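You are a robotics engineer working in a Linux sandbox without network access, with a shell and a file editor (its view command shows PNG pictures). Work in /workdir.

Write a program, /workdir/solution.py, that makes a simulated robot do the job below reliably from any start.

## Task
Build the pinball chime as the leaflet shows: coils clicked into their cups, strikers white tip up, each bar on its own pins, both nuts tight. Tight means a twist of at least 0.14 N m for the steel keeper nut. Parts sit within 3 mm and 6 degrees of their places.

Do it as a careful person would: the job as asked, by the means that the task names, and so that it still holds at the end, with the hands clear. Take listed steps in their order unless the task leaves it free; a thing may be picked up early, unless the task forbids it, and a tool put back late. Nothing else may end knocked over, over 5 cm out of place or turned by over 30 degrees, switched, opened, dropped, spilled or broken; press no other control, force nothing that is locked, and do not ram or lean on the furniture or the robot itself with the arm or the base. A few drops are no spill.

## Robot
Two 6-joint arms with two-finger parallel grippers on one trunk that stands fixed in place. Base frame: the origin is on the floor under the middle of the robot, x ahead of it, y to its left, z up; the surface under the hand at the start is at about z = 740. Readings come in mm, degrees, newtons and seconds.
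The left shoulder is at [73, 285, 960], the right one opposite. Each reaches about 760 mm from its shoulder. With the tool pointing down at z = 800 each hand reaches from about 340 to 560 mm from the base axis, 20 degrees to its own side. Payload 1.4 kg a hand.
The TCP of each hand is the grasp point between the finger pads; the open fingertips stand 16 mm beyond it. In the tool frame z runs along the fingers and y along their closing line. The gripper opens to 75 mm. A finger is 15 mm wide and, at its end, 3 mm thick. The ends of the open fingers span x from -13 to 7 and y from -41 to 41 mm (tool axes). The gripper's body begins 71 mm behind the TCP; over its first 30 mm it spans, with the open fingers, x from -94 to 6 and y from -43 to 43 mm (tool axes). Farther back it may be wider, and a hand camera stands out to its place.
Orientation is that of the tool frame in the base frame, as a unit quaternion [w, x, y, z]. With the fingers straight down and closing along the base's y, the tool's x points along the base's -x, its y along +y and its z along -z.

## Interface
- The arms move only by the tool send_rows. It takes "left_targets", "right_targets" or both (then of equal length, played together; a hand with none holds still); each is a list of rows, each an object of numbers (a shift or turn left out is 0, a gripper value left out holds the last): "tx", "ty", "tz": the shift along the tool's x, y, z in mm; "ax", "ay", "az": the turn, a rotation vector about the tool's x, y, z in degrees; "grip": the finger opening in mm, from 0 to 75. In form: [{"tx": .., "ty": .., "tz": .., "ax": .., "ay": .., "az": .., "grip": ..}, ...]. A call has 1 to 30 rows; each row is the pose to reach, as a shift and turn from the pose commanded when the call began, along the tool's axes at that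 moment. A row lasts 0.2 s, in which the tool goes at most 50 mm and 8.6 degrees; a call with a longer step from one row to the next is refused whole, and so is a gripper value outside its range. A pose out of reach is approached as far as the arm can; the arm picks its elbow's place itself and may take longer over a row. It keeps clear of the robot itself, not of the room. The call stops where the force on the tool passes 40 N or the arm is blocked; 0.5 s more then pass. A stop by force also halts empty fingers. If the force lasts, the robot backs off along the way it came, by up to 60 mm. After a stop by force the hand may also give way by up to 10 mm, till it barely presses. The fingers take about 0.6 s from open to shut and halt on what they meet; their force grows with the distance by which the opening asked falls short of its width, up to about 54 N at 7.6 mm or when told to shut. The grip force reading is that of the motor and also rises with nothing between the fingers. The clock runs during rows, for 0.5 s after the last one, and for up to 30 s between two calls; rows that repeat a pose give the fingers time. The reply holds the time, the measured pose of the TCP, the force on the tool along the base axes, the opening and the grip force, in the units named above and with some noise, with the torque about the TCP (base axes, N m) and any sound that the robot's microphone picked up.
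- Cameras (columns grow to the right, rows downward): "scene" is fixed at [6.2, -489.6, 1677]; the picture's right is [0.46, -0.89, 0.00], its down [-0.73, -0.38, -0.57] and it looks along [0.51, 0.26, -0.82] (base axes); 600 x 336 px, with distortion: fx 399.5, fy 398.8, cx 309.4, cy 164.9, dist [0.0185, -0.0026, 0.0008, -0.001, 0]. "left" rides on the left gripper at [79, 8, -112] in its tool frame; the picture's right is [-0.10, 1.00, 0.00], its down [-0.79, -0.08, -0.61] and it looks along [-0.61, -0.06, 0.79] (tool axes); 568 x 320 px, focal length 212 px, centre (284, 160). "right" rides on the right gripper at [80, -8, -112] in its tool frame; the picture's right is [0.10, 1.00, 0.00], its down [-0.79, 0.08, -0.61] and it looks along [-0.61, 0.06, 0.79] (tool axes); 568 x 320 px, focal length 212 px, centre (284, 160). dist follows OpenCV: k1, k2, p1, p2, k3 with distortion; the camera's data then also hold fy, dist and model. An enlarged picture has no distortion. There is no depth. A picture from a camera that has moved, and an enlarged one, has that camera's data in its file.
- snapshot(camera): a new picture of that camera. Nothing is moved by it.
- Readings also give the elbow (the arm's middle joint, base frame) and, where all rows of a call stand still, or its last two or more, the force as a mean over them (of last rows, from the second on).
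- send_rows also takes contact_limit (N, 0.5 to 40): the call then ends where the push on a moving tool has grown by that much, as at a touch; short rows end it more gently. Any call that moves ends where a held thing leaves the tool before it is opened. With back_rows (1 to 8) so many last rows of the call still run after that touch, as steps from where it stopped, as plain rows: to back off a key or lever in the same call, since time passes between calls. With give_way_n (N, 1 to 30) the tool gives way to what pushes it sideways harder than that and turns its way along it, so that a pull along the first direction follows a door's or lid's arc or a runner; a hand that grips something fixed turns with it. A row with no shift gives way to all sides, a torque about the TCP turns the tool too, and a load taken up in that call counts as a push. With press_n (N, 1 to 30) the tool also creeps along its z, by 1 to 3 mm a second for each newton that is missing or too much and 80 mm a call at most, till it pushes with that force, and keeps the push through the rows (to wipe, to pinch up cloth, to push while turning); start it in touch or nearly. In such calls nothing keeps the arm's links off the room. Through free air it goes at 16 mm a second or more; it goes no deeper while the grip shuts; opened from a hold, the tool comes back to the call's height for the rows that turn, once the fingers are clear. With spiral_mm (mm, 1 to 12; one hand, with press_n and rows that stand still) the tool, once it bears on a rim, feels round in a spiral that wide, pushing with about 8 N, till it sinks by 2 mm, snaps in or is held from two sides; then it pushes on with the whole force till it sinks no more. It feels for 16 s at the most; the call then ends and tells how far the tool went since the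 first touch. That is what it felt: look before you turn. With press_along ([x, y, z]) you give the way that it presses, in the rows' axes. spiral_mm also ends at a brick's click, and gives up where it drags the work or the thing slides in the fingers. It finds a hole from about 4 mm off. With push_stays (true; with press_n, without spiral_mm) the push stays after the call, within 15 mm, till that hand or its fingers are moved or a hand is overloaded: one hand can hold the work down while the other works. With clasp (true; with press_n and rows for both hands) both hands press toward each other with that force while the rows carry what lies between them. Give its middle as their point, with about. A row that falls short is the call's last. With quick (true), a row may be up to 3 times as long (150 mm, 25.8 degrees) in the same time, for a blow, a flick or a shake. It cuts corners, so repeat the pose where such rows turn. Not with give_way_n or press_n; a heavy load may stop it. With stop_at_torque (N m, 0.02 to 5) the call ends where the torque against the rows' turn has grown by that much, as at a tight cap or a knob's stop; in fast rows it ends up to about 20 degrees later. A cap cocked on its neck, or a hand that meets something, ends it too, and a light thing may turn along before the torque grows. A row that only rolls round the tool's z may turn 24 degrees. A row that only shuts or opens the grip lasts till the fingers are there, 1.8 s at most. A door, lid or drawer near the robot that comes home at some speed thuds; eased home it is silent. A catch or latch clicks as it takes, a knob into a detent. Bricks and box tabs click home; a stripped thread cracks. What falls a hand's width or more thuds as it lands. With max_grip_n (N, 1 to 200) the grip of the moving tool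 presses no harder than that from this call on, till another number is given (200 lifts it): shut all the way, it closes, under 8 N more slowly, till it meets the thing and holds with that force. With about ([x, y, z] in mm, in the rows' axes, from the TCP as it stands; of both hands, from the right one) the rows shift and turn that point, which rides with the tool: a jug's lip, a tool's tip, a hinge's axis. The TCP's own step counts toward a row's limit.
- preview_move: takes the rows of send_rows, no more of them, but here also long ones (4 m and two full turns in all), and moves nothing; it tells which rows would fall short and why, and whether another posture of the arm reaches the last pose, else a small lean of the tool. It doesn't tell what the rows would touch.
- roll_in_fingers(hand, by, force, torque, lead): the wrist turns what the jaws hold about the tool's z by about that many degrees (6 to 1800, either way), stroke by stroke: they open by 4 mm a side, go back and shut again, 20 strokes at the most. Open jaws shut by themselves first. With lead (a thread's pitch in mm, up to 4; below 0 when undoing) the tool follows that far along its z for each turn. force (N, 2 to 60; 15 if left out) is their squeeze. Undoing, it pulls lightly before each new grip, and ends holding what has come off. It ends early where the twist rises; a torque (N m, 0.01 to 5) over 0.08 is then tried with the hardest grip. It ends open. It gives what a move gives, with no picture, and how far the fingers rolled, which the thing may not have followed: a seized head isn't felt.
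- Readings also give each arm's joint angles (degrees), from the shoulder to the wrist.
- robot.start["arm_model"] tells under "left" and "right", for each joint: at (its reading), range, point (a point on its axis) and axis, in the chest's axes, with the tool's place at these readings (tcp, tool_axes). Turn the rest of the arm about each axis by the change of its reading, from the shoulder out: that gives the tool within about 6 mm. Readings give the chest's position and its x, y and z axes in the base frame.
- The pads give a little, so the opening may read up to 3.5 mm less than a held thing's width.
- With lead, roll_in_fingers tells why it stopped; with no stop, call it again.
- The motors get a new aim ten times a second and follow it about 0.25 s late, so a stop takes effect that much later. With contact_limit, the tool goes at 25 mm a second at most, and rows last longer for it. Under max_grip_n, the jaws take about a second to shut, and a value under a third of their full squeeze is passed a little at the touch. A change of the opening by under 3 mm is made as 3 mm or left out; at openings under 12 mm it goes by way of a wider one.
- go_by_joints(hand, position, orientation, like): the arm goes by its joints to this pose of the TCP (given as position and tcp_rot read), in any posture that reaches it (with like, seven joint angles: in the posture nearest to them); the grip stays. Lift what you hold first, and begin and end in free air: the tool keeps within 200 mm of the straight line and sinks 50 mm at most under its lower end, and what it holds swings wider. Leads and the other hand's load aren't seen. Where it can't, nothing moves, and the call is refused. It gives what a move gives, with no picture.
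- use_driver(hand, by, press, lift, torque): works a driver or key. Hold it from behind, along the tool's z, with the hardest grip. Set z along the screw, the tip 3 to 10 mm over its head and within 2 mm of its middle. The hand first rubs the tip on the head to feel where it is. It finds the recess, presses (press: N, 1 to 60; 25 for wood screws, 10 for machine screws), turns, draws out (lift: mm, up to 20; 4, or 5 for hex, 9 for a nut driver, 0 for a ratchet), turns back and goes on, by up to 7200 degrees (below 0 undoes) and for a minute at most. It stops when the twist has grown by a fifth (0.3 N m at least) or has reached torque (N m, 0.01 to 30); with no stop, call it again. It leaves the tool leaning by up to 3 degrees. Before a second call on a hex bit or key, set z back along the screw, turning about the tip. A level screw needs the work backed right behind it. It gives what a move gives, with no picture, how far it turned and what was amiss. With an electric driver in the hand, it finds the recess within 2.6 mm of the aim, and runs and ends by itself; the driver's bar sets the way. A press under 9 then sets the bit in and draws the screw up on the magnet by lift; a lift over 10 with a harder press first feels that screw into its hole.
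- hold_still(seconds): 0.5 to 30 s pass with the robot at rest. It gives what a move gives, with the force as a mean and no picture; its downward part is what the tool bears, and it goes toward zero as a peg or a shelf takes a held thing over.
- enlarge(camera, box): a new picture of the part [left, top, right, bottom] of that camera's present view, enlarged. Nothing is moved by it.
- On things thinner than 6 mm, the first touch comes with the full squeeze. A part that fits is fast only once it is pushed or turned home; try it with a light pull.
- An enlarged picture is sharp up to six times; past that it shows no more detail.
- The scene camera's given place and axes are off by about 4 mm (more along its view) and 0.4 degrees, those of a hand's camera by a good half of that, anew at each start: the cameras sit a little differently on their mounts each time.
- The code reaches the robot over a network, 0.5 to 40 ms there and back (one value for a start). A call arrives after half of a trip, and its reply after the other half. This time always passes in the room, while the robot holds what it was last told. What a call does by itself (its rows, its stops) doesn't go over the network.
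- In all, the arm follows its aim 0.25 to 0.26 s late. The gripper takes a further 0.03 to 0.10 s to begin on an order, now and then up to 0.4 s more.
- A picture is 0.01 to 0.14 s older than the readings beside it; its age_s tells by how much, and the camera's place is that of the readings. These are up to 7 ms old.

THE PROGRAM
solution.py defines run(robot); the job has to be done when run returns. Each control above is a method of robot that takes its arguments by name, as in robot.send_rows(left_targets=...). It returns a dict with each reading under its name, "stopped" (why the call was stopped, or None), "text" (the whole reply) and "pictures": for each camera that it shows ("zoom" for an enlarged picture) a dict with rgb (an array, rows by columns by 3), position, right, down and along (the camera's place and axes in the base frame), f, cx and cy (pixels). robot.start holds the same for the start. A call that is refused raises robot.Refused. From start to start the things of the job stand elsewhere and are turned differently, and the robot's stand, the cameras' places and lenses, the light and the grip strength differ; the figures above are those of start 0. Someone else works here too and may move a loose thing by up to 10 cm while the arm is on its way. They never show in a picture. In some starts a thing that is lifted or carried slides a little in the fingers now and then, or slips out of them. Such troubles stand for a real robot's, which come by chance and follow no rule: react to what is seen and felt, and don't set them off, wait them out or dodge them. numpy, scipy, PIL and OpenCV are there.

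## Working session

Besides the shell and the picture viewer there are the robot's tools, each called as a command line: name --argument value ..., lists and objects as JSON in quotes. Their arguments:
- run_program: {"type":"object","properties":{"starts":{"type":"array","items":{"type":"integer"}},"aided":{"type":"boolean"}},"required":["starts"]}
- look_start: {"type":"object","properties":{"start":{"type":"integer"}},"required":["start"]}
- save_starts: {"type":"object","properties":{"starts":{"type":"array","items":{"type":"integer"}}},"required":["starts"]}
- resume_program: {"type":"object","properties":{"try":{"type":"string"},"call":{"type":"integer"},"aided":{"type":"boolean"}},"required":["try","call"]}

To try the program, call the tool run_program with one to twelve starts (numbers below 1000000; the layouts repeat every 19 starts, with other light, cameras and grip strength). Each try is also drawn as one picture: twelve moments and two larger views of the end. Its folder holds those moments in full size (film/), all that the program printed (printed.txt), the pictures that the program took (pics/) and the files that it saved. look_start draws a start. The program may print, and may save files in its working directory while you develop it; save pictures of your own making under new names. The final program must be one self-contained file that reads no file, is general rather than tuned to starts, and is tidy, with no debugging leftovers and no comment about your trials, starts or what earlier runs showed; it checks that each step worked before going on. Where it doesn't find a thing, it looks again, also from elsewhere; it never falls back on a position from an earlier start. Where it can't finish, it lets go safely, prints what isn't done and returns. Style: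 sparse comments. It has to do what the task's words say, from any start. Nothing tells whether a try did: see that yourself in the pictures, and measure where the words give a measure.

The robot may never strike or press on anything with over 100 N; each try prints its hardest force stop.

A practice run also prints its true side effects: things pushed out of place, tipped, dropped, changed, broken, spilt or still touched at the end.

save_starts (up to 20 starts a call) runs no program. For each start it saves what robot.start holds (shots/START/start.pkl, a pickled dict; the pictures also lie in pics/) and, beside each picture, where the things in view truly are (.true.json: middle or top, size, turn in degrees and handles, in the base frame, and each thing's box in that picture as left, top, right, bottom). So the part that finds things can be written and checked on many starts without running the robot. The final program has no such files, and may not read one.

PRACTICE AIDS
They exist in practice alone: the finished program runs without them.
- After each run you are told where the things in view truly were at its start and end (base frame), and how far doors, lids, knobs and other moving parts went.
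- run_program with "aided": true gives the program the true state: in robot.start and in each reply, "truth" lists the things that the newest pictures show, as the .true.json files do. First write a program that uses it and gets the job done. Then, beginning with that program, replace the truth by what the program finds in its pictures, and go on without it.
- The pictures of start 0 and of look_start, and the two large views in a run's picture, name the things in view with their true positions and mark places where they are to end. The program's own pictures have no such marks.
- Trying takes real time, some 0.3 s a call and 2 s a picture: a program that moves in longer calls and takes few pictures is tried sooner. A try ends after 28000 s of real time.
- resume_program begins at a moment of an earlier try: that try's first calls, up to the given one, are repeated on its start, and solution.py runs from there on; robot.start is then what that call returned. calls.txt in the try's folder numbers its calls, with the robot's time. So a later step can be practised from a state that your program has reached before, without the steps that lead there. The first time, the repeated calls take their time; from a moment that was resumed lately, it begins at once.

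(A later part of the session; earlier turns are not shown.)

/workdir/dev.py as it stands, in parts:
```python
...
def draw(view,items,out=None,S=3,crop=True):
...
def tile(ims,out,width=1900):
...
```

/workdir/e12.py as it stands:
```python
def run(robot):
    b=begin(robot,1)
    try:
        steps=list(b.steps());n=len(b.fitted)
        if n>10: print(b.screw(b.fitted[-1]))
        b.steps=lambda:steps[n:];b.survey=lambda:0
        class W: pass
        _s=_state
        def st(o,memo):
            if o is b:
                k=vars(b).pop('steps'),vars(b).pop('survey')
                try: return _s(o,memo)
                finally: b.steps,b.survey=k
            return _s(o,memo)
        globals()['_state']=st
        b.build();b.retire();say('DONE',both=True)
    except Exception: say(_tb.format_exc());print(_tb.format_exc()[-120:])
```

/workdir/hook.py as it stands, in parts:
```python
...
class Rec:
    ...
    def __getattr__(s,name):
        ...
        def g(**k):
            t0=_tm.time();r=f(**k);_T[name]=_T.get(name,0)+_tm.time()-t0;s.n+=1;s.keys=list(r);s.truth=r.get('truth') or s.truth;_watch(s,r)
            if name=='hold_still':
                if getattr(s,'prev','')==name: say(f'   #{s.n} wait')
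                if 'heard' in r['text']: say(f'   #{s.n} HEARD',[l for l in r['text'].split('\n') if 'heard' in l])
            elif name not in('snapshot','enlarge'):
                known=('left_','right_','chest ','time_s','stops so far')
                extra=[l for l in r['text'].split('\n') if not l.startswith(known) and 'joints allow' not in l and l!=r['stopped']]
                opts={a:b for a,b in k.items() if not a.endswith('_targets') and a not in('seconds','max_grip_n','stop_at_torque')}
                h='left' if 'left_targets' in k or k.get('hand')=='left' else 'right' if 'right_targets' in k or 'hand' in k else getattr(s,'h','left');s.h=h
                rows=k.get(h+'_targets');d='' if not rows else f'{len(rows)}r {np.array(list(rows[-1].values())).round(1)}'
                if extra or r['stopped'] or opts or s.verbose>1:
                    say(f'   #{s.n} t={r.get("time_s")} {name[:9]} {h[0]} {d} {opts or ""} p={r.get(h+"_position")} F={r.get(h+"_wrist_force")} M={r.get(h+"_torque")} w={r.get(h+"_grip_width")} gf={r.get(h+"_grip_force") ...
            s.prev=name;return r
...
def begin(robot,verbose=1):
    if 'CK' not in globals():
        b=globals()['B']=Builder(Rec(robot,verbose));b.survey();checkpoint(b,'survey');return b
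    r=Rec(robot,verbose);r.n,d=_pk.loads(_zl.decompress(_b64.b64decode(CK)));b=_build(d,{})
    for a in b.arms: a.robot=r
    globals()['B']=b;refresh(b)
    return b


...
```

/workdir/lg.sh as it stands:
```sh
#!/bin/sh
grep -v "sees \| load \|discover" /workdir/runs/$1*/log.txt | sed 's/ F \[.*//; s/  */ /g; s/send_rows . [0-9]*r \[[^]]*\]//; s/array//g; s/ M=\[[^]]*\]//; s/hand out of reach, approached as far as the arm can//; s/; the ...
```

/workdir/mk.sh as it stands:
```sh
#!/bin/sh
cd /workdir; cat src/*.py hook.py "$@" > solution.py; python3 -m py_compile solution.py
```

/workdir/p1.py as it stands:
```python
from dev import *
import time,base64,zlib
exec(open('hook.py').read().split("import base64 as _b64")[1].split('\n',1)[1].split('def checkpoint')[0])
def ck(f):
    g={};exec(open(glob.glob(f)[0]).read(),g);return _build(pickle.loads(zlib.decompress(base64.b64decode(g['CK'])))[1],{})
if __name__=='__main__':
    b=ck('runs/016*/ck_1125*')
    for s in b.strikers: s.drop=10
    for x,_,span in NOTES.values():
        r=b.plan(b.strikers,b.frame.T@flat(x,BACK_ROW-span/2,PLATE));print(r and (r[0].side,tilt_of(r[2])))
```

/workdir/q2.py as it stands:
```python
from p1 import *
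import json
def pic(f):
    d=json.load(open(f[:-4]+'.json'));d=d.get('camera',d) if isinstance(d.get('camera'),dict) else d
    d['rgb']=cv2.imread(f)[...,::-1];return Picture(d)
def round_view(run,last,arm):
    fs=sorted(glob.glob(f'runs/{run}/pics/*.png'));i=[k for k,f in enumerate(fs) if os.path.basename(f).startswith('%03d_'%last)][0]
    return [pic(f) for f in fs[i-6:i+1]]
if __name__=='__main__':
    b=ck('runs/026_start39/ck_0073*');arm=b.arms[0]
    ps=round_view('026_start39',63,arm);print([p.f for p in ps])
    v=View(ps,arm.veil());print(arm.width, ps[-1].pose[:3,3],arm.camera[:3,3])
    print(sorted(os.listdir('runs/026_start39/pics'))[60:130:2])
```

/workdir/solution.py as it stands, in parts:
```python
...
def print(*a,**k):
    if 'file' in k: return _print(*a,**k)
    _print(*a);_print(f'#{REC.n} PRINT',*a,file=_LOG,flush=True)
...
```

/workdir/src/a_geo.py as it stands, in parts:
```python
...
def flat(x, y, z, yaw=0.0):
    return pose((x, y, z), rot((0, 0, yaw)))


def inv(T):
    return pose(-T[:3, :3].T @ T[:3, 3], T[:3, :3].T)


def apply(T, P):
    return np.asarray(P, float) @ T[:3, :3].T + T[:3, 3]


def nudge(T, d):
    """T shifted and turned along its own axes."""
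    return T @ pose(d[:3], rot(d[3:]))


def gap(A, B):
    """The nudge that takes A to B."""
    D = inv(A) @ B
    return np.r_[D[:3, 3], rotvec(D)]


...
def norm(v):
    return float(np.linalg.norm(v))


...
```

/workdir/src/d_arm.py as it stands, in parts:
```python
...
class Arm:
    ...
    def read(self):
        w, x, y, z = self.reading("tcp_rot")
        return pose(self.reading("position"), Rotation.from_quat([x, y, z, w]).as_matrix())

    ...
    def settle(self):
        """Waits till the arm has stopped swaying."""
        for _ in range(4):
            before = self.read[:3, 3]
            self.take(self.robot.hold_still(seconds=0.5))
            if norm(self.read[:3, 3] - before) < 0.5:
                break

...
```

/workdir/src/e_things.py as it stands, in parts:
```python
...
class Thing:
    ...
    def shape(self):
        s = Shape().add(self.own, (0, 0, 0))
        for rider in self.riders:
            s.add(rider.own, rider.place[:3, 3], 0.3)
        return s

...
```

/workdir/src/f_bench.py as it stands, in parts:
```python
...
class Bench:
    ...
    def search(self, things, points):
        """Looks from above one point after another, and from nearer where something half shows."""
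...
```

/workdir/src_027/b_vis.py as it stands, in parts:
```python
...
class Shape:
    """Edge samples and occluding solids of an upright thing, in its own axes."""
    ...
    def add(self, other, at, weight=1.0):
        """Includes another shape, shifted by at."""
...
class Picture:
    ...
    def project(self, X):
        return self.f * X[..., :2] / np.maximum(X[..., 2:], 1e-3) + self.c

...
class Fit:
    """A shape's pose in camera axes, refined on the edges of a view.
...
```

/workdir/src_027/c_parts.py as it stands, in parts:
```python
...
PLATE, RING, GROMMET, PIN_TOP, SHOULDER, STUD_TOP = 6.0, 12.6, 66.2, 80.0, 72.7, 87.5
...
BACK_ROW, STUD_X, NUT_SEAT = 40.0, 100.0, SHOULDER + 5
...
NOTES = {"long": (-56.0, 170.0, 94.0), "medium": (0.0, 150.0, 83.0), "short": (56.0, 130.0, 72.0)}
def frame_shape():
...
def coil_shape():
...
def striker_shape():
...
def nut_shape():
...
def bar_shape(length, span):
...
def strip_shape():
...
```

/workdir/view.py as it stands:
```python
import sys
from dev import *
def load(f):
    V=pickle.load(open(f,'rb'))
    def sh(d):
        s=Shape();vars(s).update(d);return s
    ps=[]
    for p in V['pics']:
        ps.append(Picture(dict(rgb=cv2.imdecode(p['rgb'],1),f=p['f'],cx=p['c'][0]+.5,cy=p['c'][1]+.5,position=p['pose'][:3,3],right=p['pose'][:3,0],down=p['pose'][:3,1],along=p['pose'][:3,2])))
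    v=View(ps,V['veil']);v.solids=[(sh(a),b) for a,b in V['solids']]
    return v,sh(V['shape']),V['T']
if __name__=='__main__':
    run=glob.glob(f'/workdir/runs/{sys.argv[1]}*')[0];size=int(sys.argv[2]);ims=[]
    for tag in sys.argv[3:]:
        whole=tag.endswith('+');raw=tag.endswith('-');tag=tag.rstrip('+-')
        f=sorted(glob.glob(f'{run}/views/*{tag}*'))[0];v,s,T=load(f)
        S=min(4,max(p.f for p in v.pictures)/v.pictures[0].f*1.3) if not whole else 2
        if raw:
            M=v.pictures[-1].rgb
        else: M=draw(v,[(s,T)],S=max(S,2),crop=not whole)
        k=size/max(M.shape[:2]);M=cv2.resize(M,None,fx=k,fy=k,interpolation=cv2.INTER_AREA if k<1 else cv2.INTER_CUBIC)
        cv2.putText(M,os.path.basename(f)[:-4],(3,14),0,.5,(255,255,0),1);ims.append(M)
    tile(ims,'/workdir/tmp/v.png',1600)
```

```bash
cd /workdir && grep -v "discover" runs/028_start82/log.txt | sed -n '/#651/,/#680/p' | cut -c1-200; sed -n '650,665p' runs/028_start82/calls.txt | tr '\n' ';'; grep -v "discover" runs/028_start91/log.txt | sed -n '/#1094/,/#1101/p' | cut -c1-200; ls runs/028_start91/views | tail -9
```

```text
  #651 TRUTH red keeper strip [528. 100. 840.] -83.0 1
  #655 l sees frame 0.71 n=484 d=[ 1.44  1.68  0.98 -0.36 -0.2  -0.15] at [481.22  84.99 740.63  -0.36  -0.03 -84.6 ]
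  #655 load keeper strip True 0.77 n=130 d=[-0.08  0.2   0.15 -0.02 -0.32  0.08] y=[-28.22   0.05  10.8 ]
  #655 OFFSET [-2.72 -4.82 25.14 -0.47  0.02  0.43] F [ 2.6  -1.7  -0.2   0.03 -0.01  0.  ]
   #658 wait
   #659 wait
  #662 l sees frame 0.69 n=730 d=[ 1.45  2.03  1.29 -0.35  0.28 -0.14] at [484.23  83.97 741.29  -0.35   0.4  -84.79]
  #662 load keeper strip True 0.74 n=129 d=[ 0.21 -0.06 -0.24  0.   -0.02 -0.01] y=[-28.43  -0.01  11.04]
  #662 OFFSET [13.96 21.48 39.62  6.57 -3.82  0.08] F [-6.4   2.9  -1.9  -0.23 -0.38 -0.02]
   #663 t=720.4 send_rows l 5r [-2.7  3.   9.1  0.4  0.2  0.1]  p=[565.4, 102.1, 835.5] F=[3.3, -2.1, -1.2] M=[0.03, -0.04, -0.02] w=18.9 gf=37.9 stopped in row 5 (left hand): the force on the tool pa
   #665 wait
  #668 l sees frame 0.64 n=617 d=[ 0.53  4.59  1.01  0.65 -0.43  0.28] at [488.    83.97 741.17  -0.16  -0.21 -84.55]
  #668 load keeper strip True 0.79 n=131 d=[ 0.01 -0.03 -0.7   0.    0.5  -0.04] y=[-28.45  -0.04  11.75]
  #668 OFFSET [14.66 23.15 -0.06  5.24 -1.8  -0.  ] F [ 6.1  -2.6   0.9   0.04  0.07 -0.01]
   #671 wait
  #674 l sees frame 0.68 n=624 d=[-1.07 -2.43  0.48 -0.66  0.44 -0.04] at [486.2   84.53 741.26  -0.31   0.52 -84.66]
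  #674 load keeper strip True 0.78 n=132 d=[ 0.04  0.01 -0.03 -0.01  0.15 -0.03] y=[-28.5   -0.03  11.77]
  #674 OFFSET [12.51 20.26  4.69  4.72 -2.56 -0.19] F [-18.3    8.    -7.3   -0.24  -0.62   0.02]
   #675 t=730.8 send_rows l 1r [ 0.3 -2.1 -0.1  0.7  0.2  0. ]  p=[557.2, 106.9, 829.8] F=[-17.0, 8.5, -2.8] M=[-0.07, 0.04, 0.05] w=18.9 gf=37.1 stopped in row 1 (left hand): the force on the tool pa
   #677 wait
  #680 l sees frame 0.62 n=605 d=[ 2.31  3.96 -0.55  0.6  -0.37 -0.1 ] at [489.64  82.97 740.13  -0.12  -0.04 -84.78]
650 707.9 s send_rows;651 712.2 s send_rows;652 713.2 s hold_still;653 713.2 s enlarge;654 713.2 s enlarge;655 713.2 s enlarge;656 714.1 s send_rows;657 715.1 s hold_still;658 716.1 s hold_still;659 717.1 s hold_still;660 717.1 s enlarge;661 717.1 s enlarge;662 717.1 s enlarge;663 720.4 s send_rows;664 721.4 s hold_still;665 722.4 s hold_still;  #1094 r sees frame 0.64 n=380 d=[-3.54 -2.6   0.87  0.07 -0.24 -0.35] at [479.66  84.3  740.58  -0.16  -0.1  -83.64]
  #1094 r sees nut 0.85 n=98 d=[ 0.04 -0.61  0.77 -0.03 -0.1   0.  ] at [530.41  -9.42 822.62  -0.11  -0.26  40.65]
  #1094 STRAY [-1.93  0.76  1.23] z 4.09
   #1097 wait
  #1099 r sees frame 0.59 n=1068 d=[ 3.34  2.78 -0.92  0.03  0.33  0.3 ] at [482.03  81.88 739.77   0.09   0.16 -83.25]
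  #1099 r sees nut 0.59 n=96 d=[-10.7   27.27 -60.11  -0.08   0.37  -0.  ] at [507.73   1.91 761.11  -0.    -0.02  41.03]
  #1099 STRAY [-4.    4.   -0.93] z -56.12
  #1101 TWIST 0.045 [3.1 2.8 0.8] 18.5 53.9 []
1088_nut.pkl
1094_frame.pkl
1094_nut.pkl
1099_frame.pkl
1099_nut.pkl
1105_frame.pkl
1105_nut.pkl
1108_frame.pkl
1108_nut.pkl
```

```bash
cd /workdir && python3 - <<'EOF'
s=open('hook.py').read()
s=s.replace("""gf={r.get(h+"_grip_force")}',""","""gf={r.get(h+"_grip_force")} q={r.get(h+"_joint angles")}',""")
s=s.replace("            if name=='hold_still':\n","            if s.n>globals().get('STOP',1e9): raise SystemExit\n            if name=='hold_still' and s.verbose<2:\n")
s=s.replace("if name=='hold_still' and s.verbose<2:","if name=='hold_still' and s.verbose<2:")
open('hook.py','w').write(s)
s=open('e12.py').read().replace("begin(robot,1)","begin(robot,globals().get('VERBOSE',1))").replace("except Exception:","except SystemExit: pass\n    except Exception:")
open('e12.py','w').write(s)
s=open('hook.py').read().replace("""    for a in b.arms:
        a.settle()""","")
open('hook.py','w').write(s)
EOF
echo "STOP=680;VERBOSE=2" > tmp/opt.py; ./mk.sh runs/028_start82/ck_0632* tmp/opt.py e12.py; python3 view.py 028_start91 700 1099_frame+ 1099_nut-
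```

```text
(no output)
```

resume_program --try "028_start82" --call 632 --aided true

```text
start 82: the program ran to its end; ended at 732 s after 49 calls; force stops 0; side effects: ch keeper is still touched; picture: runs/029_start82/film.png
truly, at the start (base frame, mm): chime frame middle [493.0, 93.0, 784.0], turned -83.0 degrees; chime striker middle [547.0, -97.0, 773.0], turned -81.0 degrees; long chime bar middle [568.0, 355.0, 756.0], turned -55.0 degrees; chime striker middle [557.0, -158.0, 773.0], turned -81.0 degrees; medium chime bar middle [492.0, 463.0, 756.0], turned -55.0 degrees; chime striker middle [566.0, -219.0, 773.0], turned -81.0 degrees; short chime bar middle [530.0, 409.0, 756.0], turned -55.0 degrees; red keeper strip middle [329.0, 250.0, 756.0], turned -81.0 degrees; chime coil middle [614.0, -84.0, 781.0], turned -81.0 degrees; chime coil middle [624.0, -148.0, 781.0], turned -81.0 degrees; chime coil middle [634.0, -211.0, 781.0], turned -81.0 degrees; steel keeper nut middle [487.0, -134.0, 768.0], turned -81.0 degrees; steel keeper nut middle [498.0, -203.0, 768.0], turned -81.0 degrees; keeper rest middle [329.0, 250.0, 747.0], turned 9.0 degrees; chime bar rest middle [530.0, 409.0, 747.0], turned -55.0 degrees
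truly, at the end (base frame, mm): chime frame middle [493.0, 93.0, 784.0], turned -83.0 degrees; chime striker middle [480.0, 148.0, 774.0], turned -46.0 degrees; long chime bar middle [481.0, 148.0, 808.0], turned -84.0 degrees; medium chime bar middle [493.0, 93.0, 808.0], turned -83.0 degrees; short chime bar middle [504.0, 39.0, 808.0], turned -83.0 degrees; red keeper strip middle [551.0, 89.0, 836.0], turned -83.0 degrees; chime coil middle [492.0, 93.0, 766.0], turned -103.0 degrees; chime coil middle [480.0, 148.0, 766.0], turned 15.0 degrees; chime coil middle [504.0, 38.0, 766.0], turned -82.0 degrees; steel keeper nut middle [487.0, -134.0, 768.0], turned -81.0 degrees; steel keeper nut middle [498.0, -203.0, 768.0], turned -81.0 degrees; chime leaflet middle [794.0, 169.0, 873.0], turned -78.0 degrees; keeper rest middle [329.0, 250.0, 747.0], turned 9.0 degrees; chime parts block middle [557.0, -158.0, 750.0], turned -81.0 degrees; chime bar rest middle [530.0, 409.0, 747.0], turned -55.0 degrees
```

View /workdir/tmp/v.png

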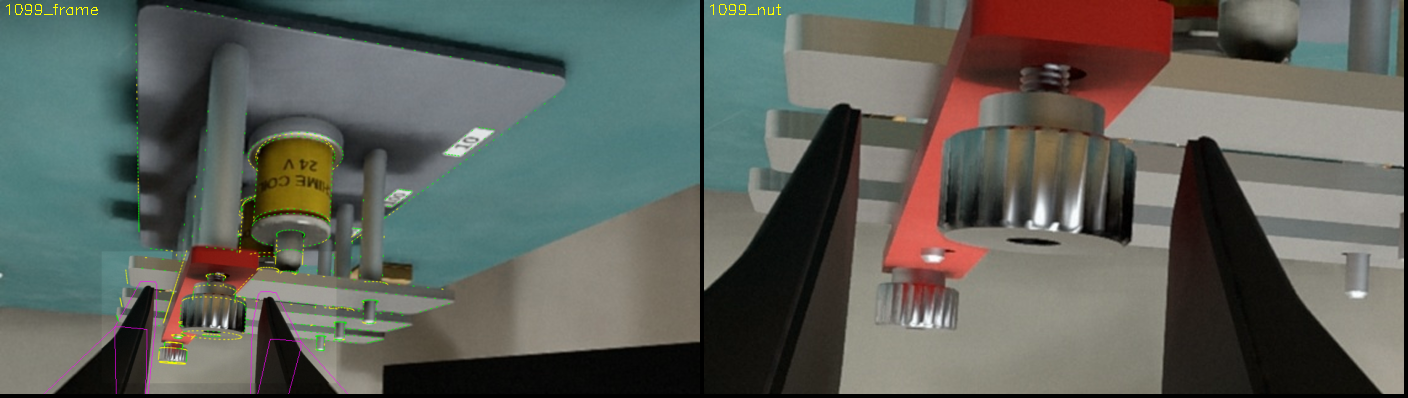

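```bash
cd /workdir && grep -v "sees\| load " runs/029_start82/log.txt | sed -n '/#650/,$p' | sed 's/  */ /g; s/ gf=[0-9.]*//; s/ w=[0-9.]*//' | cut -c1-230
```

```text
 #650 t=705.0 send_rows l 6r [ -0.6 1.8 -27.9 -0. 0. -0. ] p=[323.3, 273.4, 794.2] F=[0.0, -0.3, -0.4] M=[0.05, -0.01, -0.02] q=[14.7, 14.8, 0.0, 134.6, 26.9, 90.4, -66.1] 
 #651 t=707.1 send_rows l 8r [ -1.3 4.3 -64.9 0. -0. -0. ] p=[323.0, 274.3, 858.8] F=[0.2, 0.2, -0.6] M=[-0.02, -0.02, -0.02] q=[14.6, 5.2, 0.0, 127.9, 43.4, 90.4, -66.2] 
 #652 TRUTH red keeper strip [529. 99. 842.] -83.0 1
 #652 t=711.5 send_rows l 19r [-186.5 177.9 15.6 0.2 -1.3 2.1] p=[528.9, 118.1, 858.0] F=[2.8, -2.3, -0.3] M=[0.02, 0.03, -0.06] q=[25.4, 64.5, 0.0, 33.3, 78.4, 89.8, -57.9] 
 #653 t=712.5 hold_stil l p=[528.7, 118.7, 856.9] F=[2.2, -1.9, -0.4] M=[-0.02, 0.05, -0.01] q=[25.3, 64.5, 0.0, 33.5, 78.3, 89.8, -57.9] 
 #654 t=713.5 hold_stil l p=[528.7, 118.6, 857.0] F=[1.7, -1.3, -0.4] M=[-0.02, 0.03, -0.01] q=[25.3, 64.5, 0.0, 33.5, 78.3, 89.8, -57.9] 
 #657 OFFSET [-2.39 -4.43 26.41 -0.39 -0. -0.06] F [ 1.7 -1.3 -0.4 -0.02 0.03 -0.01]
 #658 t=714.4 send_rows l 1r [-2. 4.2 -0.2 -0.3 0.1 -0.1] p=[548.7, 109.1, 871.3] F=[2.6, 0.4, -0.6] M=[-0.11, -0.18, -0.05] q=[25.4, 65.8, 0.0, 28.0, 77.2, 90.3, -57.3] 
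 #659 t=715.4 hold_stil l p=[547.3, 110.1, 868.6] F=[-6.8, 3.3, -1.9] M=[-0.12, -0.24, -0.01] q=[25.4, 65.9, 0.0, 28.4, 77.3, 90.2, -57.4] 
 #660 t=716.4 hold_stil l p=[547.3, 110.1, 868.6] F=[-6.0, 3.2, -1.7] M=[-0.11, -0.24, -0.02] q=[25.4, 65.9, 0.0, 28.4, 77.3, 90.2, -57.4] 
 #663 OFFSET [ 7.42 13.82 37.32 4.13 -2.4 0.44] F [-6. 3.2 -1.7 -0.11 -0.24 -0.02]
 #664 t=719.8 send_rows l 5r [-0.8 -0. 9.9 0.2 0.3 -0. ] p=[547.8, 109.4, 855.4] F=[-6.4, 3.7, -1.2] M=[-0.16, -0.22, 0.01] q=[25.5, 67.8, 0.0, 27.6, 77.0, 90.2, -57.3] 
 #665 t=720.8 hold_stil l p=[544.9, 110.4, 851.5] F=[5.2, -3.1, -1.4] M=[-0.05, -0.1, 0.03] q=[25.5, 68.1, 0.0, 27.8, 77.4, 90.2, -57.3] 
 #666 t=721.8 hold_stil l p=[543.5, 111.5, 849.5] F=[2.7, -1.3, 0.2] M=[-0.04, -0.13, -0.02] q=[25.5, 68.3, 0.0, 28.0, 77.6, 90.3, -57.3] 
 #667 t=722.9 hold_stil l p=[543.4, 111.5, 849.5] F=[2.9, -1.2, -0.2] M=[-0.02, -0.13, -0.01] q=[25.5, 68.3, 0.0, 28.0, 77.6, 90.3, -57.3] 
 #670 OFFSET [ 5.21 8.83 17.56 2.15 -1.05 0.38] F [ 2.9 -1.2 -0.2 -0.02 -0.13 -0.01]
 #671 t=725.3 send_rows l 1r [-0. 0.8 -0.4 -0.1 -0.1 0. ] p=[548.9, 109.1, 852.5] F=[-6.3, 3.4, -1.8] M=[-0.13, -0.24, -0.01] q=[25.5, 68.1, 0.0, 27.7, 76.5, 90.3, -57.3] 
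 #672 t=726.3 hold_stil l p=[549.9, 108.5, 854.0] F=[-5.4, 2.1, -1.7] M=[-0.13, -0.25, -0.04] q=[25.5, 68.1, 0.0, 27.3, 76.5, 90.3, -57.3] 
 #673 t=727.3 hold_stil l p=[549.9, 108.4, 854.0] F=[-5.3, 3.7, -2.0] M=[-0.13, -0.23, 0.0] q=[25.5, 68.1, 0.0, 27.3, 76.5, 90.3, -57.3] 
 #676 OFFSET [ 8.92 14.94 22.4 3.88 -2.13 0.4 ] F [-5.3 3.7 -2. -0.13 -0.23 0. ]
 #677 t=729.6 send_rows l 1r [-0.3 0.4 0.3 0.1 0.1 -0.1] p=[553.5, 107.2, 852.4] F=[-4.1, 0.0, -0.8] M=[-0.13, -0.32, 0.01] q=[25.4, 68.8, 0.0, 26.3, 76.2, 90.3, -57.3] 
 #678 t=730.6 hold_stil l p=[553.5, 106.8, 852.7] F=[-1.8, 0.2, -1.2] M=[-0.12, -0.29, -0.01] q=[25.5, 68.9, 0.0, 26.1, 76.3, 90.3, -57.3] 
 #679 t=731.6 hold_stil l p=[553.5, 106.8, 852.6] F=[-0.8, 0.5, -1.4] M=[-0.1, -0.26, 0.01] q=[25.5, 68.9, 0.0, 26.1, 76.3, 90.3, -57.3] 
```

```bash
cd /workdir && cat > e14.py <<'EOF'
def run(robot):
    def show(tag,r):
        print(tag,r['left_position'],r['left_joint angles'],r['left_wrist_force'],r['left_torque'],[l for l in r['text'].split('\n') if not l.startswith(('left_','right_','chest ','time_s'))])
    show('start',robot.start)
    for k in range(2): show('zero',robot.send_rows(left_targets=[{}]*2))
    show('y+2',robot.send_rows(left_targets=[{'ty':2}]))
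    show('zero',robot.send_rows(left_targets=[{}]*2))
    for k in range(4): show('back',robot.send_rows(left_targets=[{'tx':2.1,'ty':1.3},{'tx':4.2,'ty':2.6}]))
    for k in range(4): show('out',robot.send_rows(left_targets=[{'tx':-2.1,'ty':-1.3},{'tx':-4.2,'ty':-2.6}]))
EOF
cp e14.py solution.py
```

```text
(no output)
```

resume_program --try "028_start82" --call 651 --aided true

```text
start 82: the program ran to its end; ended at 723 s after 12 calls; force stops 0; side effects: ch keeper is still touched; picture: runs/030_start82/film.png
truly, at the start (base frame, mm): chime frame middle [493.0, 93.0, 784.0], turned -83.0 degrees; chime striker middle [547.0, -97.0, 773.0], turned -81.0 degrees; long chime bar middle [568.0, 355.0, 756.0], turned -55.0 degrees; chime striker middle [557.0, -158.0, 773.0], turned -81.0 degrees; medium chime bar middle [492.0, 463.0, 756.0], turned -55.0 degrees; chime striker middle [566.0, -219.0, 773.0], turned -81.0 degrees; short chime bar middle [530.0, 409.0, 756.0], turned -55.0 degrees; red keeper strip middle [329.0, 250.0, 756.0], turned -81.0 degrees; chime coil middle [614.0, -84.0, 781.0], turned -81.0 degrees; chime coil middle [624.0, -148.0, 781.0], turned -81.0 degrees; chime coil middle [634.0, -211.0, 781.0], turned -81.0 degrees; steel keeper nut middle [487.0, -134.0, 768.0], turned -81.0 degrees; steel keeper nut middle [498.0, -203.0, 768.0], turned -81.0 degrees; keeper rest middle [329.0, 250.0, 747.0], turned 9.0 degrees; chime bar rest middle [530.0, 409.0, 747.0], turned -55.0 degrees
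truly, at the end (base frame, mm): chime frame middle [493.0, 93.0, 784.0], turned -83.0 degrees; chime striker middle [480.0, 148.0, 774.0], turned -46.0 degrees; long chime bar middle [481.0, 148.0, 808.0], turned -84.0 degrees; medium chime bar middle [493.0, 93.0, 808.0], turned -83.0 degrees; short chime bar middle [504.0, 39.0, 808.0], turned -83.0 degrees; red keeper strip middle [536.0, 98.0, 839.0], turned -83.0 degrees; chime coil middle [492.0, 93.0, 766.0], turned -103.0 degrees; chime coil middle [480.0, 148.0, 766.0], turned 15.0 degrees; chime coil middle [504.0, 38.0, 766.0], turned -82.0 degrees; steel keeper nut middle [487.0, -134.0, 768.0], turned -81.0 degrees; steel keeper nut middle [498.0, -203.0, 768.0], turned -81.0 degrees; chime leaflet middle [794.0, 169.0, 873.0], turned -78.0 degrees; keeper rest middle [329.0, 250.0, 747.0], turned 9.0 degrees; chime bar rest middle [530.0, 409.0, 747.0], turned -55.0 degrees; chime parts block middle [557.0, -158.0, 750.0], turned -81.0 degrees
start [528.0, 118.5, 856.5] [25.3, 64.5, 0.0, 33.7, 78.2, 89.5, -57.4] [3.8, -2.2, -0.1] [-0.01, 0.07, 0.02] ["left joints allow a turn about the tool's z of: [60.0, -10.0]"]
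zero [527.9, 118.5, 856.3] [25.3, 64.5, 0.0, 33.7, 78.2, 89.5, -57.4] [2.7, -1.7, 1.0] [-0.01, 0.06, -0.04] ["left joints allow a turn about the tool's z of: [60.0, -10.0]"]
zero [527.9, 118.5, 856.3] [25.3, 64.5, 0.0, 33.7, 78.2, 89.5, -57.4] [2.2, -0.8, 0.2] [-0.01, 0.06, -0.04] ["left joints allow a turn about the tool's z of: [60.0, -10.0]"]
y+2 [531.8, 117.1, 861.4] [25.2, 64.8, 0.0, 32.0, 78.7, 89.5, -57.4] [-5.8, 3.1, -0.7] [-0.02, -0.05, -0.02] ["left joints allow a turn about the tool's z of: [60.0, -10.0]"]
zero [531.9, 117.0, 861.6] [25.2, 64.8, 0.0, 32.0, 78.7, 89.5, -57.4] [-5.2, 1.4, -1.3] [0.01, -0.02, 0.01] ["left joints allow a turn about the tool's z of: [60.0, -10.0]"]
back [537.3, 118.7, 860.8] [24.8, 65.5, 0.0, 30.7, 78.5, 89.5, -57.8] [6.6, -2.9, 0.4] [-0.04, -0.01, 0.04] ["left joints allow a turn about the tool's z of: [60.0, -10.0]"]
back [538.9, 123.8, 860.3] [24.3, 65.5, 0.0, 30.9, 78.4, 89.5, -58.4] [-2.4, 0.4, -1.1] [-0.02, -0.07, 0.01] ["left joints allow a turn about the tool's z of: [50.0, -10.0]"]
back [541.4, 128.7, 860.8] [23.7, 65.4, 0.0, 30.9, 78.4, 89.5, -58.9] [0.1, -0.3, 0.2] [-0.02, -0.06, 0.01] ["left joints allow a turn about the tool's z of: [50.0, -10.0]"]
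back [545.7, 132.2, 861.5] [23.2, 65.6, 0.0, 30.4, 78.2, 89.5, -59.4] [-4.2, 1.8, -0.7] [-0.05, -0.12, 0.02] ["left joints allow a turn about the tool's z of: [50.0, -10.0]"]
out [542.3, 129.9, 858.7] [23.5, 65.8, 0.0, 30.7, 78.4, 89.5, -59.2] [-6.5, 2.5, -0.3] [-0.05, -0.12, -0.03] ["left joints allow a turn about the tool's z of: [50.0, -10.0]"]
out [543.2, 125.0, 862.3] [24.0, 65.7, 0.0, 30.1, 78.2, 89.5, -58.7] [5.0, -1.9, -0.4] [-0.01, -0.1, -0.01] ["left joints allow a turn about the tool's z of: [50.0, -10.0]"]
out [544.5, 117.4, 862.7] [24.6, 66.0, 0.0, 29.3, 77.8, 89.5, -58.1] [-4.0, 2.0, -1.6] [-0.07, -0.14, -0.01] ["left joints allow a turn about the tool's z of: [60.0, -10.0]"]
out [536.0, 115.5, 856.1] [25.2, 66.2, 0.0, 30.4, 78.4, 89.5, -57.5] [7.1, -2.8, -0.2] [-0.01, -0.07, -0.05] ["left joints allow a turn about the tool's z of: [60.0, -10.0]"]
```

```bash
cd /workdir && cat > q9.py <<'EOF'
from view import *
def shifts(f):
    v,s,T=load(f);b=v.pictures[0];out=[]
    for p in v.pictures[1:]:
        k=b.f/p.f;A=np.array([[k,0,b.c[0]-k*p.c[0]],[0,k,b.c[1]-k*p.c[1]]])
        g=cv2.GaussianBlur(cv2.cvtColor(p.rgb,cv2.COLOR_RGB2GRAY).astype(np.float32),(0,0),0.5/k)
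        G=cv2.cvtColor(b.rgb,cv2.COLOR_RGB2GRAY).astype(np.float32)
        W=cv2.warpAffine(g,A,G.shape[::-1],borderValue=-999)
        ys,xs=np.where(W>-1);x0,x1,y0,y1=xs.min()+3,xs.max()-3,ys.min()+3,ys.max()-3
        r=[]
        for (a,c) in ((y0,(y0+y1)//2),((y0+y1)//2,y1)):
          for (d,e) in ((x0,(x0+x1)//2),((x0+x1)//2,x1)):
            M=np.eye(2,3,dtype=np.float32)
            try: cv2.findTransformECC(G[a:c,d:e],W[a:c,d:e],M,cv2.MOTION_TRANSLATION,(3,60,1e-4),None,3);r.append(M[:,2])
            except cv2.error: r.append([np.nan]*2)
        out.append((round(b.f),round(p.f),np.array(r).round(1).tolist(),gap(b.pose,p.pose).round(2)))
    return out
if __name__=='__main__':
    for f in sys.argv[1:]: print(f[-30:],*shifts(f))
EOF
python3 q9.py runs/028_start91/views/{1088,1094,1099}_frame.pkl runs/027_start60/views/{0153,0161}_frame.pkl | sed 's/array//g; s/\(\.[0-9]\)[0-9]\{6,\}/\1/g'; sed -n '1094,1100p' runs/028_start91/calls.txt;  sed -n '157,161p' runs/027_start60/calls.txt
```

```text
8_start91/views/1088_frame.pkl (386, 1160, [[-0.0, -0.2], [0.0, -0.1], [0.0, -0.1], [0.1, -0.2]], ([0., 0., 0., 0., 0., 0.]))
8_start91/views/1094_frame.pkl (212, 1160, [[-0.2, -0.2], [-0.1, -0.4], [0.8, -1.2], [0.1, -0.6]], ([0., 0., 0., 0., 0., 0.]))
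8_start91/views/1099_frame.pkl (386, 1152, [[-0.0, -0.2], [0.1, -0.1], [0.1, 0.0], [0.1, -0.2]], ([0., 0., 0., 0., 0., 0.]))
7_start60/views/0153_frame.pkl (212, 731, [[-0.2, -0.1], [0.2, 0.0], [-0.4, 0.2], [0.5, -0.1]], ([-0.83, -0.05,  0.4 ,  0.03, -0.12,  0.08]))
7_start60/views/0161_frame.pkl (212, 816, [[-1.6, -4.4], [-1.0, -4.9], [-1.2, -4.3], [-1.0, -4.9]], ([ 0.,  0.,  0.,  0., -0.,  0.]))
1094 1279.5 s snapshot
1095 1286.0 s send_rows
1096 1287.0 s hold_still
1097 1288.0 s hold_still
1098 1288.0 s enlarge
1099 1288.0 s enlarge
1100 1291.8 s send_rows
157 181.7 s send_rows
158 183.1 s send_rows
159 186.5 s send_rows
160 186.5 s enlarge
161 186.6 s snapshot
```

```bash
cd /workdir && cat > q10.py <<'EOF'
from view import *
v,s,T=load('runs/028_start91/views/1099_frame.pkl')
print(Fit(v,s,T,(.01,)*6,.5).score)
rng=np.random.default_rng(0);R=[]
for k in range(14):
    f=Fit(v,s,nudge(T,np.r_[rng.normal(0,2.5,3),rng.normal(0,.6,3)]),(8,8,8,1,1,3),4 if k%2 else 10);R.append(f);print(round(f.score,2),gap(T,f.T))
f=max(R,key=lambda f:f.score)
a=draw(v,[(s,T)],S=2.5,crop=False)[480:,150:900];b=draw(v,[(s,f.T)],S=2.5,crop=False)[480:,150:900]
tile([a,b],'tmp/v.png')
EOF
python3 q10.py
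```

```text
0.5728258325574609
0.57 [ 0.34 -0.08 -0.19 -0.17 -0.23  0.05]
0.55 [-0.97 -0.61 -0.79 -0.34  0.03  0.07]
0.56 [ 0.35 -0.09 -0.22 -0.2  -0.25  0.06]
0.54 [-0.68 -0.46 -0.64 -0.33 -0.01  0.05]
0.56 [ 0.36 -0.08 -0.2  -0.18 -0.24  0.05]
0.57 [ 0.31 -0.08 -0.2  -0.17 -0.22  0.04]
0.57 [ 0.33 -0.06 -0.18 -0.14 -0.22  0.03]
0.55 [-0.53 -0.44 -0.57 -0.43 -0.03  0.15]
0.56 [ 0.36 -0.1  -0.21 -0.21 -0.25  0.07]
0.56 [ 0.42 -0.03 -0.22 -0.1  -0.28  0.  ]
0.57 [ 0.31 -0.06 -0.16 -0.15 -0.2   0.03]
0.56 [ 0.29 -0.15 -0.24 -0.32 -0.23  0.15]
0.57 [ 0.36 -0.08 -0.2  -0.19 -0.24  0.05]
0.56 [ 0.31 -0.13 -0.24 -0.29 -0.24  0.13]
```

View /workdir/tmp/v.png

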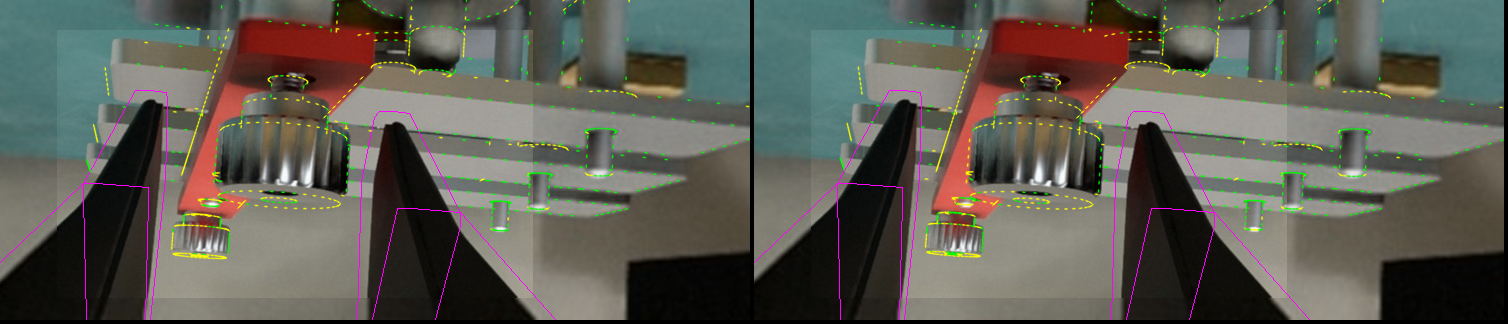

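```bash
cd /workdir && cat > q11.py <<'EOF'
from view import *
def full(w):
    s=Shape().add(frame_shape(),(0,0,0))
    for note,(x,l,span) in NOTES.items():
        s.add(coil_shape(),(x,BACK_ROW-span/2,PLATE),0.5).add(striker_shape(),(x,BACK_ROW-span/2,PLATE),w).add(bar_shape(l,span),(x,BACK_ROW-span/2,GROMMET),w)
    s.add(strip_shape(),(0,BACK_ROW,SHOULDER),w)
    return s
for run in (80,82,83,84,85,87,88,90,91):
    n0=int(sorted(glob.glob(f'runs/028_start{run}/ck_*nut*'))[0].split('ck_')[1][:4])
    fs=[f for f in sorted(glob.glob(f'runs/028_start{run}/views/*frame*')) if int(os.path.basename(f)[:4])>n0][::3]
    R=[]
    for f in fs:
        v,s,T=load(f);t=full(0);t.rods=s.rods;t.boxes=s.boxes
        a=Fit(v,s,T,(.01,)*6,.5);b=Fit(v,t,T,(8,8,8,1,1,3),4);R.append((a.score,b.score,b.count,norm(gap(T,b.T)[:3])))
    R=np.array(R);print(run,len(R),'min',R.min(0),'med',np.median(R,0),'max',R.max(0)[3].round(2))
v,s,T=load('runs/028_start91/views/1099_frame.pkl')
for z in (2,3,4,5):
    f=Fit(v,nut_shape(),T@flat(100,40,NUT_SEAT+z),(4,4,2,.3,.3,.01),4);print(z,f.score,f.count,(inv(T)@f.T)[:3,3])
EOF
python3 q11.py
```

```text
80 27 min [ 0.55  0.59 57.    0.12] med [  0.62   0.7  185.     0.74] max 4.13
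82 30 min [ 0.6   0.63 53.    0.05] med [  0.66   0.73 227.     0.68] max 5.97
83 28 min [ 0.59  0.59 57.    0.11] med [  0.66   0.69 152.     0.49] max 1.69
84 29 min [ 0.64  0.6  53.    0.05] med [  0.69   0.75 192.     0.5 ] max 3.8
85 25 min [ 0.63  0.64 64.    0.06] med [  0.71   0.72 193.     0.47] max 1.39
87 27 min [ 0.56  0.63 54.    0.12] med [  0.65   0.7  182.     0.56] max 1.9
88 25 min [ 0.65  0.68 56.    0.1 ] med [  0.73   0.76 180.     0.53] max 1.58
90 27 min [ 0.56  0.59 43.    0.15] med [  0.63   0.72 185.     0.65] max 2.75
91 16 min [ 0.56  0.58 54.    0.09] med [  0.64   0.73 195.     0.87] max 6.32
2 0.8157435885932016 99 [98.68 39.86 80.68]
3 0.8160069582273698 99 [98.72 39.86 80.69]
4 0.8158152242535854 99 [98.76 39.87 80.69]
5 0.8165602286276908 99 [98.8  39.88 80.7 ]
```

```bash
cd /workdir && cat > sc.py <<'EOF'
import re,sys,numpy as np,collections,glob
for f in sorted(glob.glob(f'/workdir/runs/{sys.argv[1]}*/log.txt')):
    d=collections.defaultdict(list)
    for l in open(f):
        m=re.search(r'sees (.*?) (\d\.\d\d) n=(\d+)',l)
        if m: d[m[1].split()[-1]].append((float(m[2]),int(m[3])))
        m=re.search(r'load (.*?) (True|False) (\d\.\d\d) n=(\d+)',l)
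        if m: d['L'+m[1].split()[-1]].append((float(m[3]),int(m[4])))
    print(f.split('start')[1][:-8],' '.join(f'{k[:6]} {100*np.min(v,0)[0]:.0f}/{100*np.median(v,0)[0]:.0f}' for k,v in d.items()))
EOF
python3 sc.py 028; for s in 80 82 83 84 85 87 88 90; do grep -c OFFSET runs/028_start$s/log.txt; done | tr '\n' ' '; grep -h "PLAN" runs/028_start8[0347]/log.txt | sed 's/array//; s/  */ /g' | grep -A1 VIA | cut -c1-150
```

```text
76 frame 79/83
79 frame 71/78 block 76/81 strip 78/78 bar 82/85 coil 78/84 Lcoil 81/83
80 frame 56/71 block 76/88 strip 71/75 bar 73/86 coil 71/84 Lcoil 66/83 strike 68/83 Lstrik 75/82 Lbar 80/86 Lstrip 73/77 nut 80/86 Lnut 79/87
82 frame 61/70 block 72/86 strip 74/76 bar 75/88 coil 72/84 Lcoil 73/82 strike 62/77 Lstrik 68/76 Lbar 80/92 Lstrip 72/78 nut 79/85 Lnut 83/87
83 frame 60/72 block 82/91 strip 66/70 bar 72/82 coil 71/82 Lcoil 80/85 strike 66/83 Lstrik 77/87 Lbar 77/89 Lstrip 75/78 nut 69/81 Lnut 76/88
84 frame 65/74 block 77/89 strip 82/84 bar 77/88 coil 69/85 Lcoil 76/82 strike 65/79 Lstrik 73/87 Lbar 84/91 Lstrip 79/84 nut 82/89 Lnut 87/91
85 frame 65/75 block 70/88 strip 65/70 bar 76/86 coil 71/82 Lcoil 76/86 strike 69/82 Lstrik 80/86 Lbar 81/91 Lstrip 72/76 nut 71/88 Lnut 85/90
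87 frame 59/76 block 64/90 strip 73/74 bar 72/83 coil 74/84 Lcoil 70/85 strike 70/86 Lstrik 71/88 Lbar 80/91 Lstrip 75/78 nut 75/84 Lnut 84/91
88 frame 67/77 block 81/90 strip 70/73 bar 73/88 coil 76/83 Lcoil 81/86 strike 66/84 Lstrik 83/88 Lbar 87/91 Lstrip 76/80 nut 75/90 Lnut 84/88
89 frame 84/86 block 78/82 strip 76/76 bar 78/82 coil 77/87 Lcoil 86/86
90 frame 57/72 block 79/87 strip 74/83 bar 74/84 coil 71/83 Lcoil 76/82 strike 67/81 Lstrik 64/76 Lbar 80/91 Lstrip 73/75 nut 57/85 Lnut 81/87
91 frame 59/72 block 76/89 strip 72/74 bar 74/82 coil 76/84 Lcoil 75/83 strike 68/80 Lstrik 74/82 Lbar 78/92 Lstrip 69/72 nut 59/84 Lnut 87/89
78 110 83 82 90 92 82 81 #72 PLAN coil [ 643.22 -224.91 761.48] right merit 1.0 tilt 32 [-1.06 0. 28.7 ] VIA (([420., -40., 740.]), -4) 26.8 s
#106 PLAN coil [424.17 -37.88 740. ] left merit 0.73 tilt 12 [-0.42 0. 28.96] None 2.3 s
#164 PLAN coil [ 647.88 -160.65 760.63] right merit 1.0 tilt 36 [-1.18 0. 28.62] VIA (([420., -40., 740.]), -4) 6.1 s
#203 PLAN coil [423.05 -37.96 740. ] left merit 0.7 tilt 8 [-0.28 0. 28.98] None 1.7 s
--
#83 PLAN coil [ 614.05 -222.94 760.21] right merit 1.0 tilt 24 [-0.81 0. 28.83] VIA (([380., 0., 740.]), 0) 14.0 s
#121 PLAN coil [380.07 -0.15 740. ] left merit 0.71 tilt 12 [-0.42 0. 28.96] None 2.9 s
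--
#72 PLAN coil [ 603.15 -149.52 760.63] right merit 1.0 tilt 24 [-0.81 0. 28.83] VIA (([380., 0., 740.]), 0) 32.4 s
#111 PLAN coil [380.93 0.27 740. ] left merit 0.74 tilt 12 [-0.42 0. 28.96] None 2.2 s
#167 PLAN coil [ 609.77 -212.65 760.92] right merit 1.0 tilt 24 [-0.81 0. 28.83] VIA (([380., 0., 740.]), 0) 4.4 s
#202 PLAN coil [378.78 -0.21 740. ] left merit 0.69 tilt 8 [-0.28 0. 28.98] None 1.6 s
--
#74 PLAN coil [ 654.4 -203.2 761.38] right merit 1.0 tilt 32 [-1.06 0. 28.7 ] VIA (([380., 40., 740.]), 4) 19.5 s
#116 PLAN coil [383.03 43.8 740. ] left merit 0.73 tilt 12 [-0.42 0. 28.96] None 3.0 s
#170 PLAN coil [ 647.02 -137.04 760.84] right merit 1.0 tilt 36 [-1.18 0. 28.62] VIA (([380., 40., 740.]), 4) 6.6 s
#204 PLAN coil [380.7 41.56 740. ] left merit 0.7 tilt 8 [-0.28 0. 28.98] None 1.5 s
```

```bash
cd /workdir && ./lg.sh 028_start90 | grep "keeper strip"; grep "sees nut 0.[56]" -A2 -B3 runs/028_start90/log.txt | cut -c1-170 | head -20; python3 view.py 028_start90 520 $(ls runs/028_start90/views | grep keeper_strip | sed -n '1p;$p' | sed 's/.pkl/+/'); ls start0/pics
```

```text
#650 PLAN keeper strip [332.43 237.15 753.68] left merit 0.28 tilt 0 [28. 0. 12.5] None 2.4 s
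 #669 TRUTH red keeper strip [532. 120. 863.] 97.0 1
 #721 TRUTH red keeper strip [541. 117. 815.] 102.0 0
 #725 RESULT keeper strip [ 1.01 -0.26 -2.03 -0.01 0.11 0.09]
 #725 RESULT keeper strip [ 1.01 -0.26 -2.03 -0.01 0.11 0.09]
  #1143 STRAY [ 0.05 -0.66  0.18] z 0.63
  #1145 TWIST 0.041 [-1.1 -1.2 -1.9] 18.2 58.9 [-74.0]
  #1149 l sees frame 0.66 n=319 d=[-1.5   0.74 -1.19 -0.18 -0.44  0.3 ] at [503.7  112.71 739.53  -0.3   -0.16 -76.94]
  #1149 l sees nut 0.57 n=89 d=[ 0.84  0.04  0.04 -0.06 -0.01  0.  ] at [567.37  26.45 818.31  -0.93  -0.43  42.09]
  #1149 STRAY [ 3.22 -2.08  2.65] z 0.67
   #1152 wait
--
  #1205 TWIST 0.124 [-1.1  1.2 -1.1] 17.3 58.8 [-108.0]
  #1206 TWIST 0.19 [-0.5 -0.3 -0.6] 17.3 59.1 [-108.0]
  #1210 l sees frame 0.64 n=317 d=[ 0.04 -0.09 -0.98 -0.22 -0.53  0.08] at [503.13 111.72 739.55  -0.32  -0.22 -77.09]
  #1210 l sees nut 0.65 n=88 d=[-1.09 -0.42 -0.07 -0.08 -0.02 -0.  ] at [565.61  23.88 817.28  -0.88  -0.48  41.95]
  #1210 STRAY [ 1.05 -4.    0.76] z -0.5
  #1214 l sees frame 0.60 n=961 d=[-0.15  0.55  1.14  0.33  0.4   0.  ] at [503.44 112.08 740.36   0.18  -0.06 -77.09]
000_left.json
000_left.png
000_right.json
000_right.png
000_scene.json
000_scene.png
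```

View /workdir/tmp/v.png

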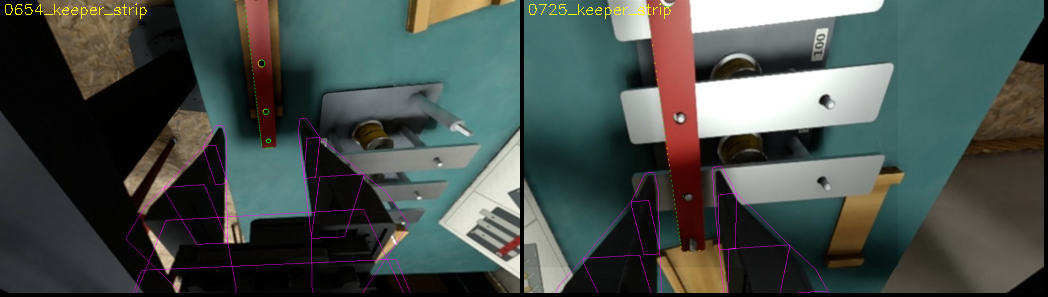

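```bash
cd /workdir && cat > q12.py <<'EOF'
from q2 import *
def crops(run,P,lo,hi,n=4,half=38):
    out=[]
    for f in sorted(glob.glob(f'runs/{run}/pics/*.png')):
        k=int(os.path.basename(f).split('_')[0])
        if not lo<=k<=hi: continue
        p=pic(f);X=apply(inv(p.pose),P);uv=p.project(X);r=half*p.f/X[2]
        if X[2]>10 and (uv>r*.7).all() and (uv<p.size-r*.7).all(): out.append((r,f,cv2.resize(cv2.getRectSubPix(np.ascontiguousarray(p.rgb),(int(2*r),)*2,tuple(map(float,uv))),(300,300),interpolation=cv2.INTER_CUBIC)))
    out.sort(key=lambda o:-o[0]);print([(int(o[0]),o[1][-12:]) for o in out[:n]])
    return [o[2] for o in out[:n]]
if __name__=='__main__':
    tile(crops('028_start79',(358,69,756),90,999,5,45)+crops('028_start89',(349,169,779),80,999,3,45)+crops('028_start79',(358,110,760),85,999,2,45),'tmp/v.png',1600)
EOF
python3 q12.py
```

```text
[(92, '156_zoom.png'), (77, '17_right.png'), (74, '237_zoom.png'), (59, '142_left.png'), (59, '147_left.png')]
[(114, '186_zoom.png'), (113, '174_zoom.png'), (107, '147_zoom.png')]
[(99, '156_zoom.png'), (71, '237_zoom.png')]
```

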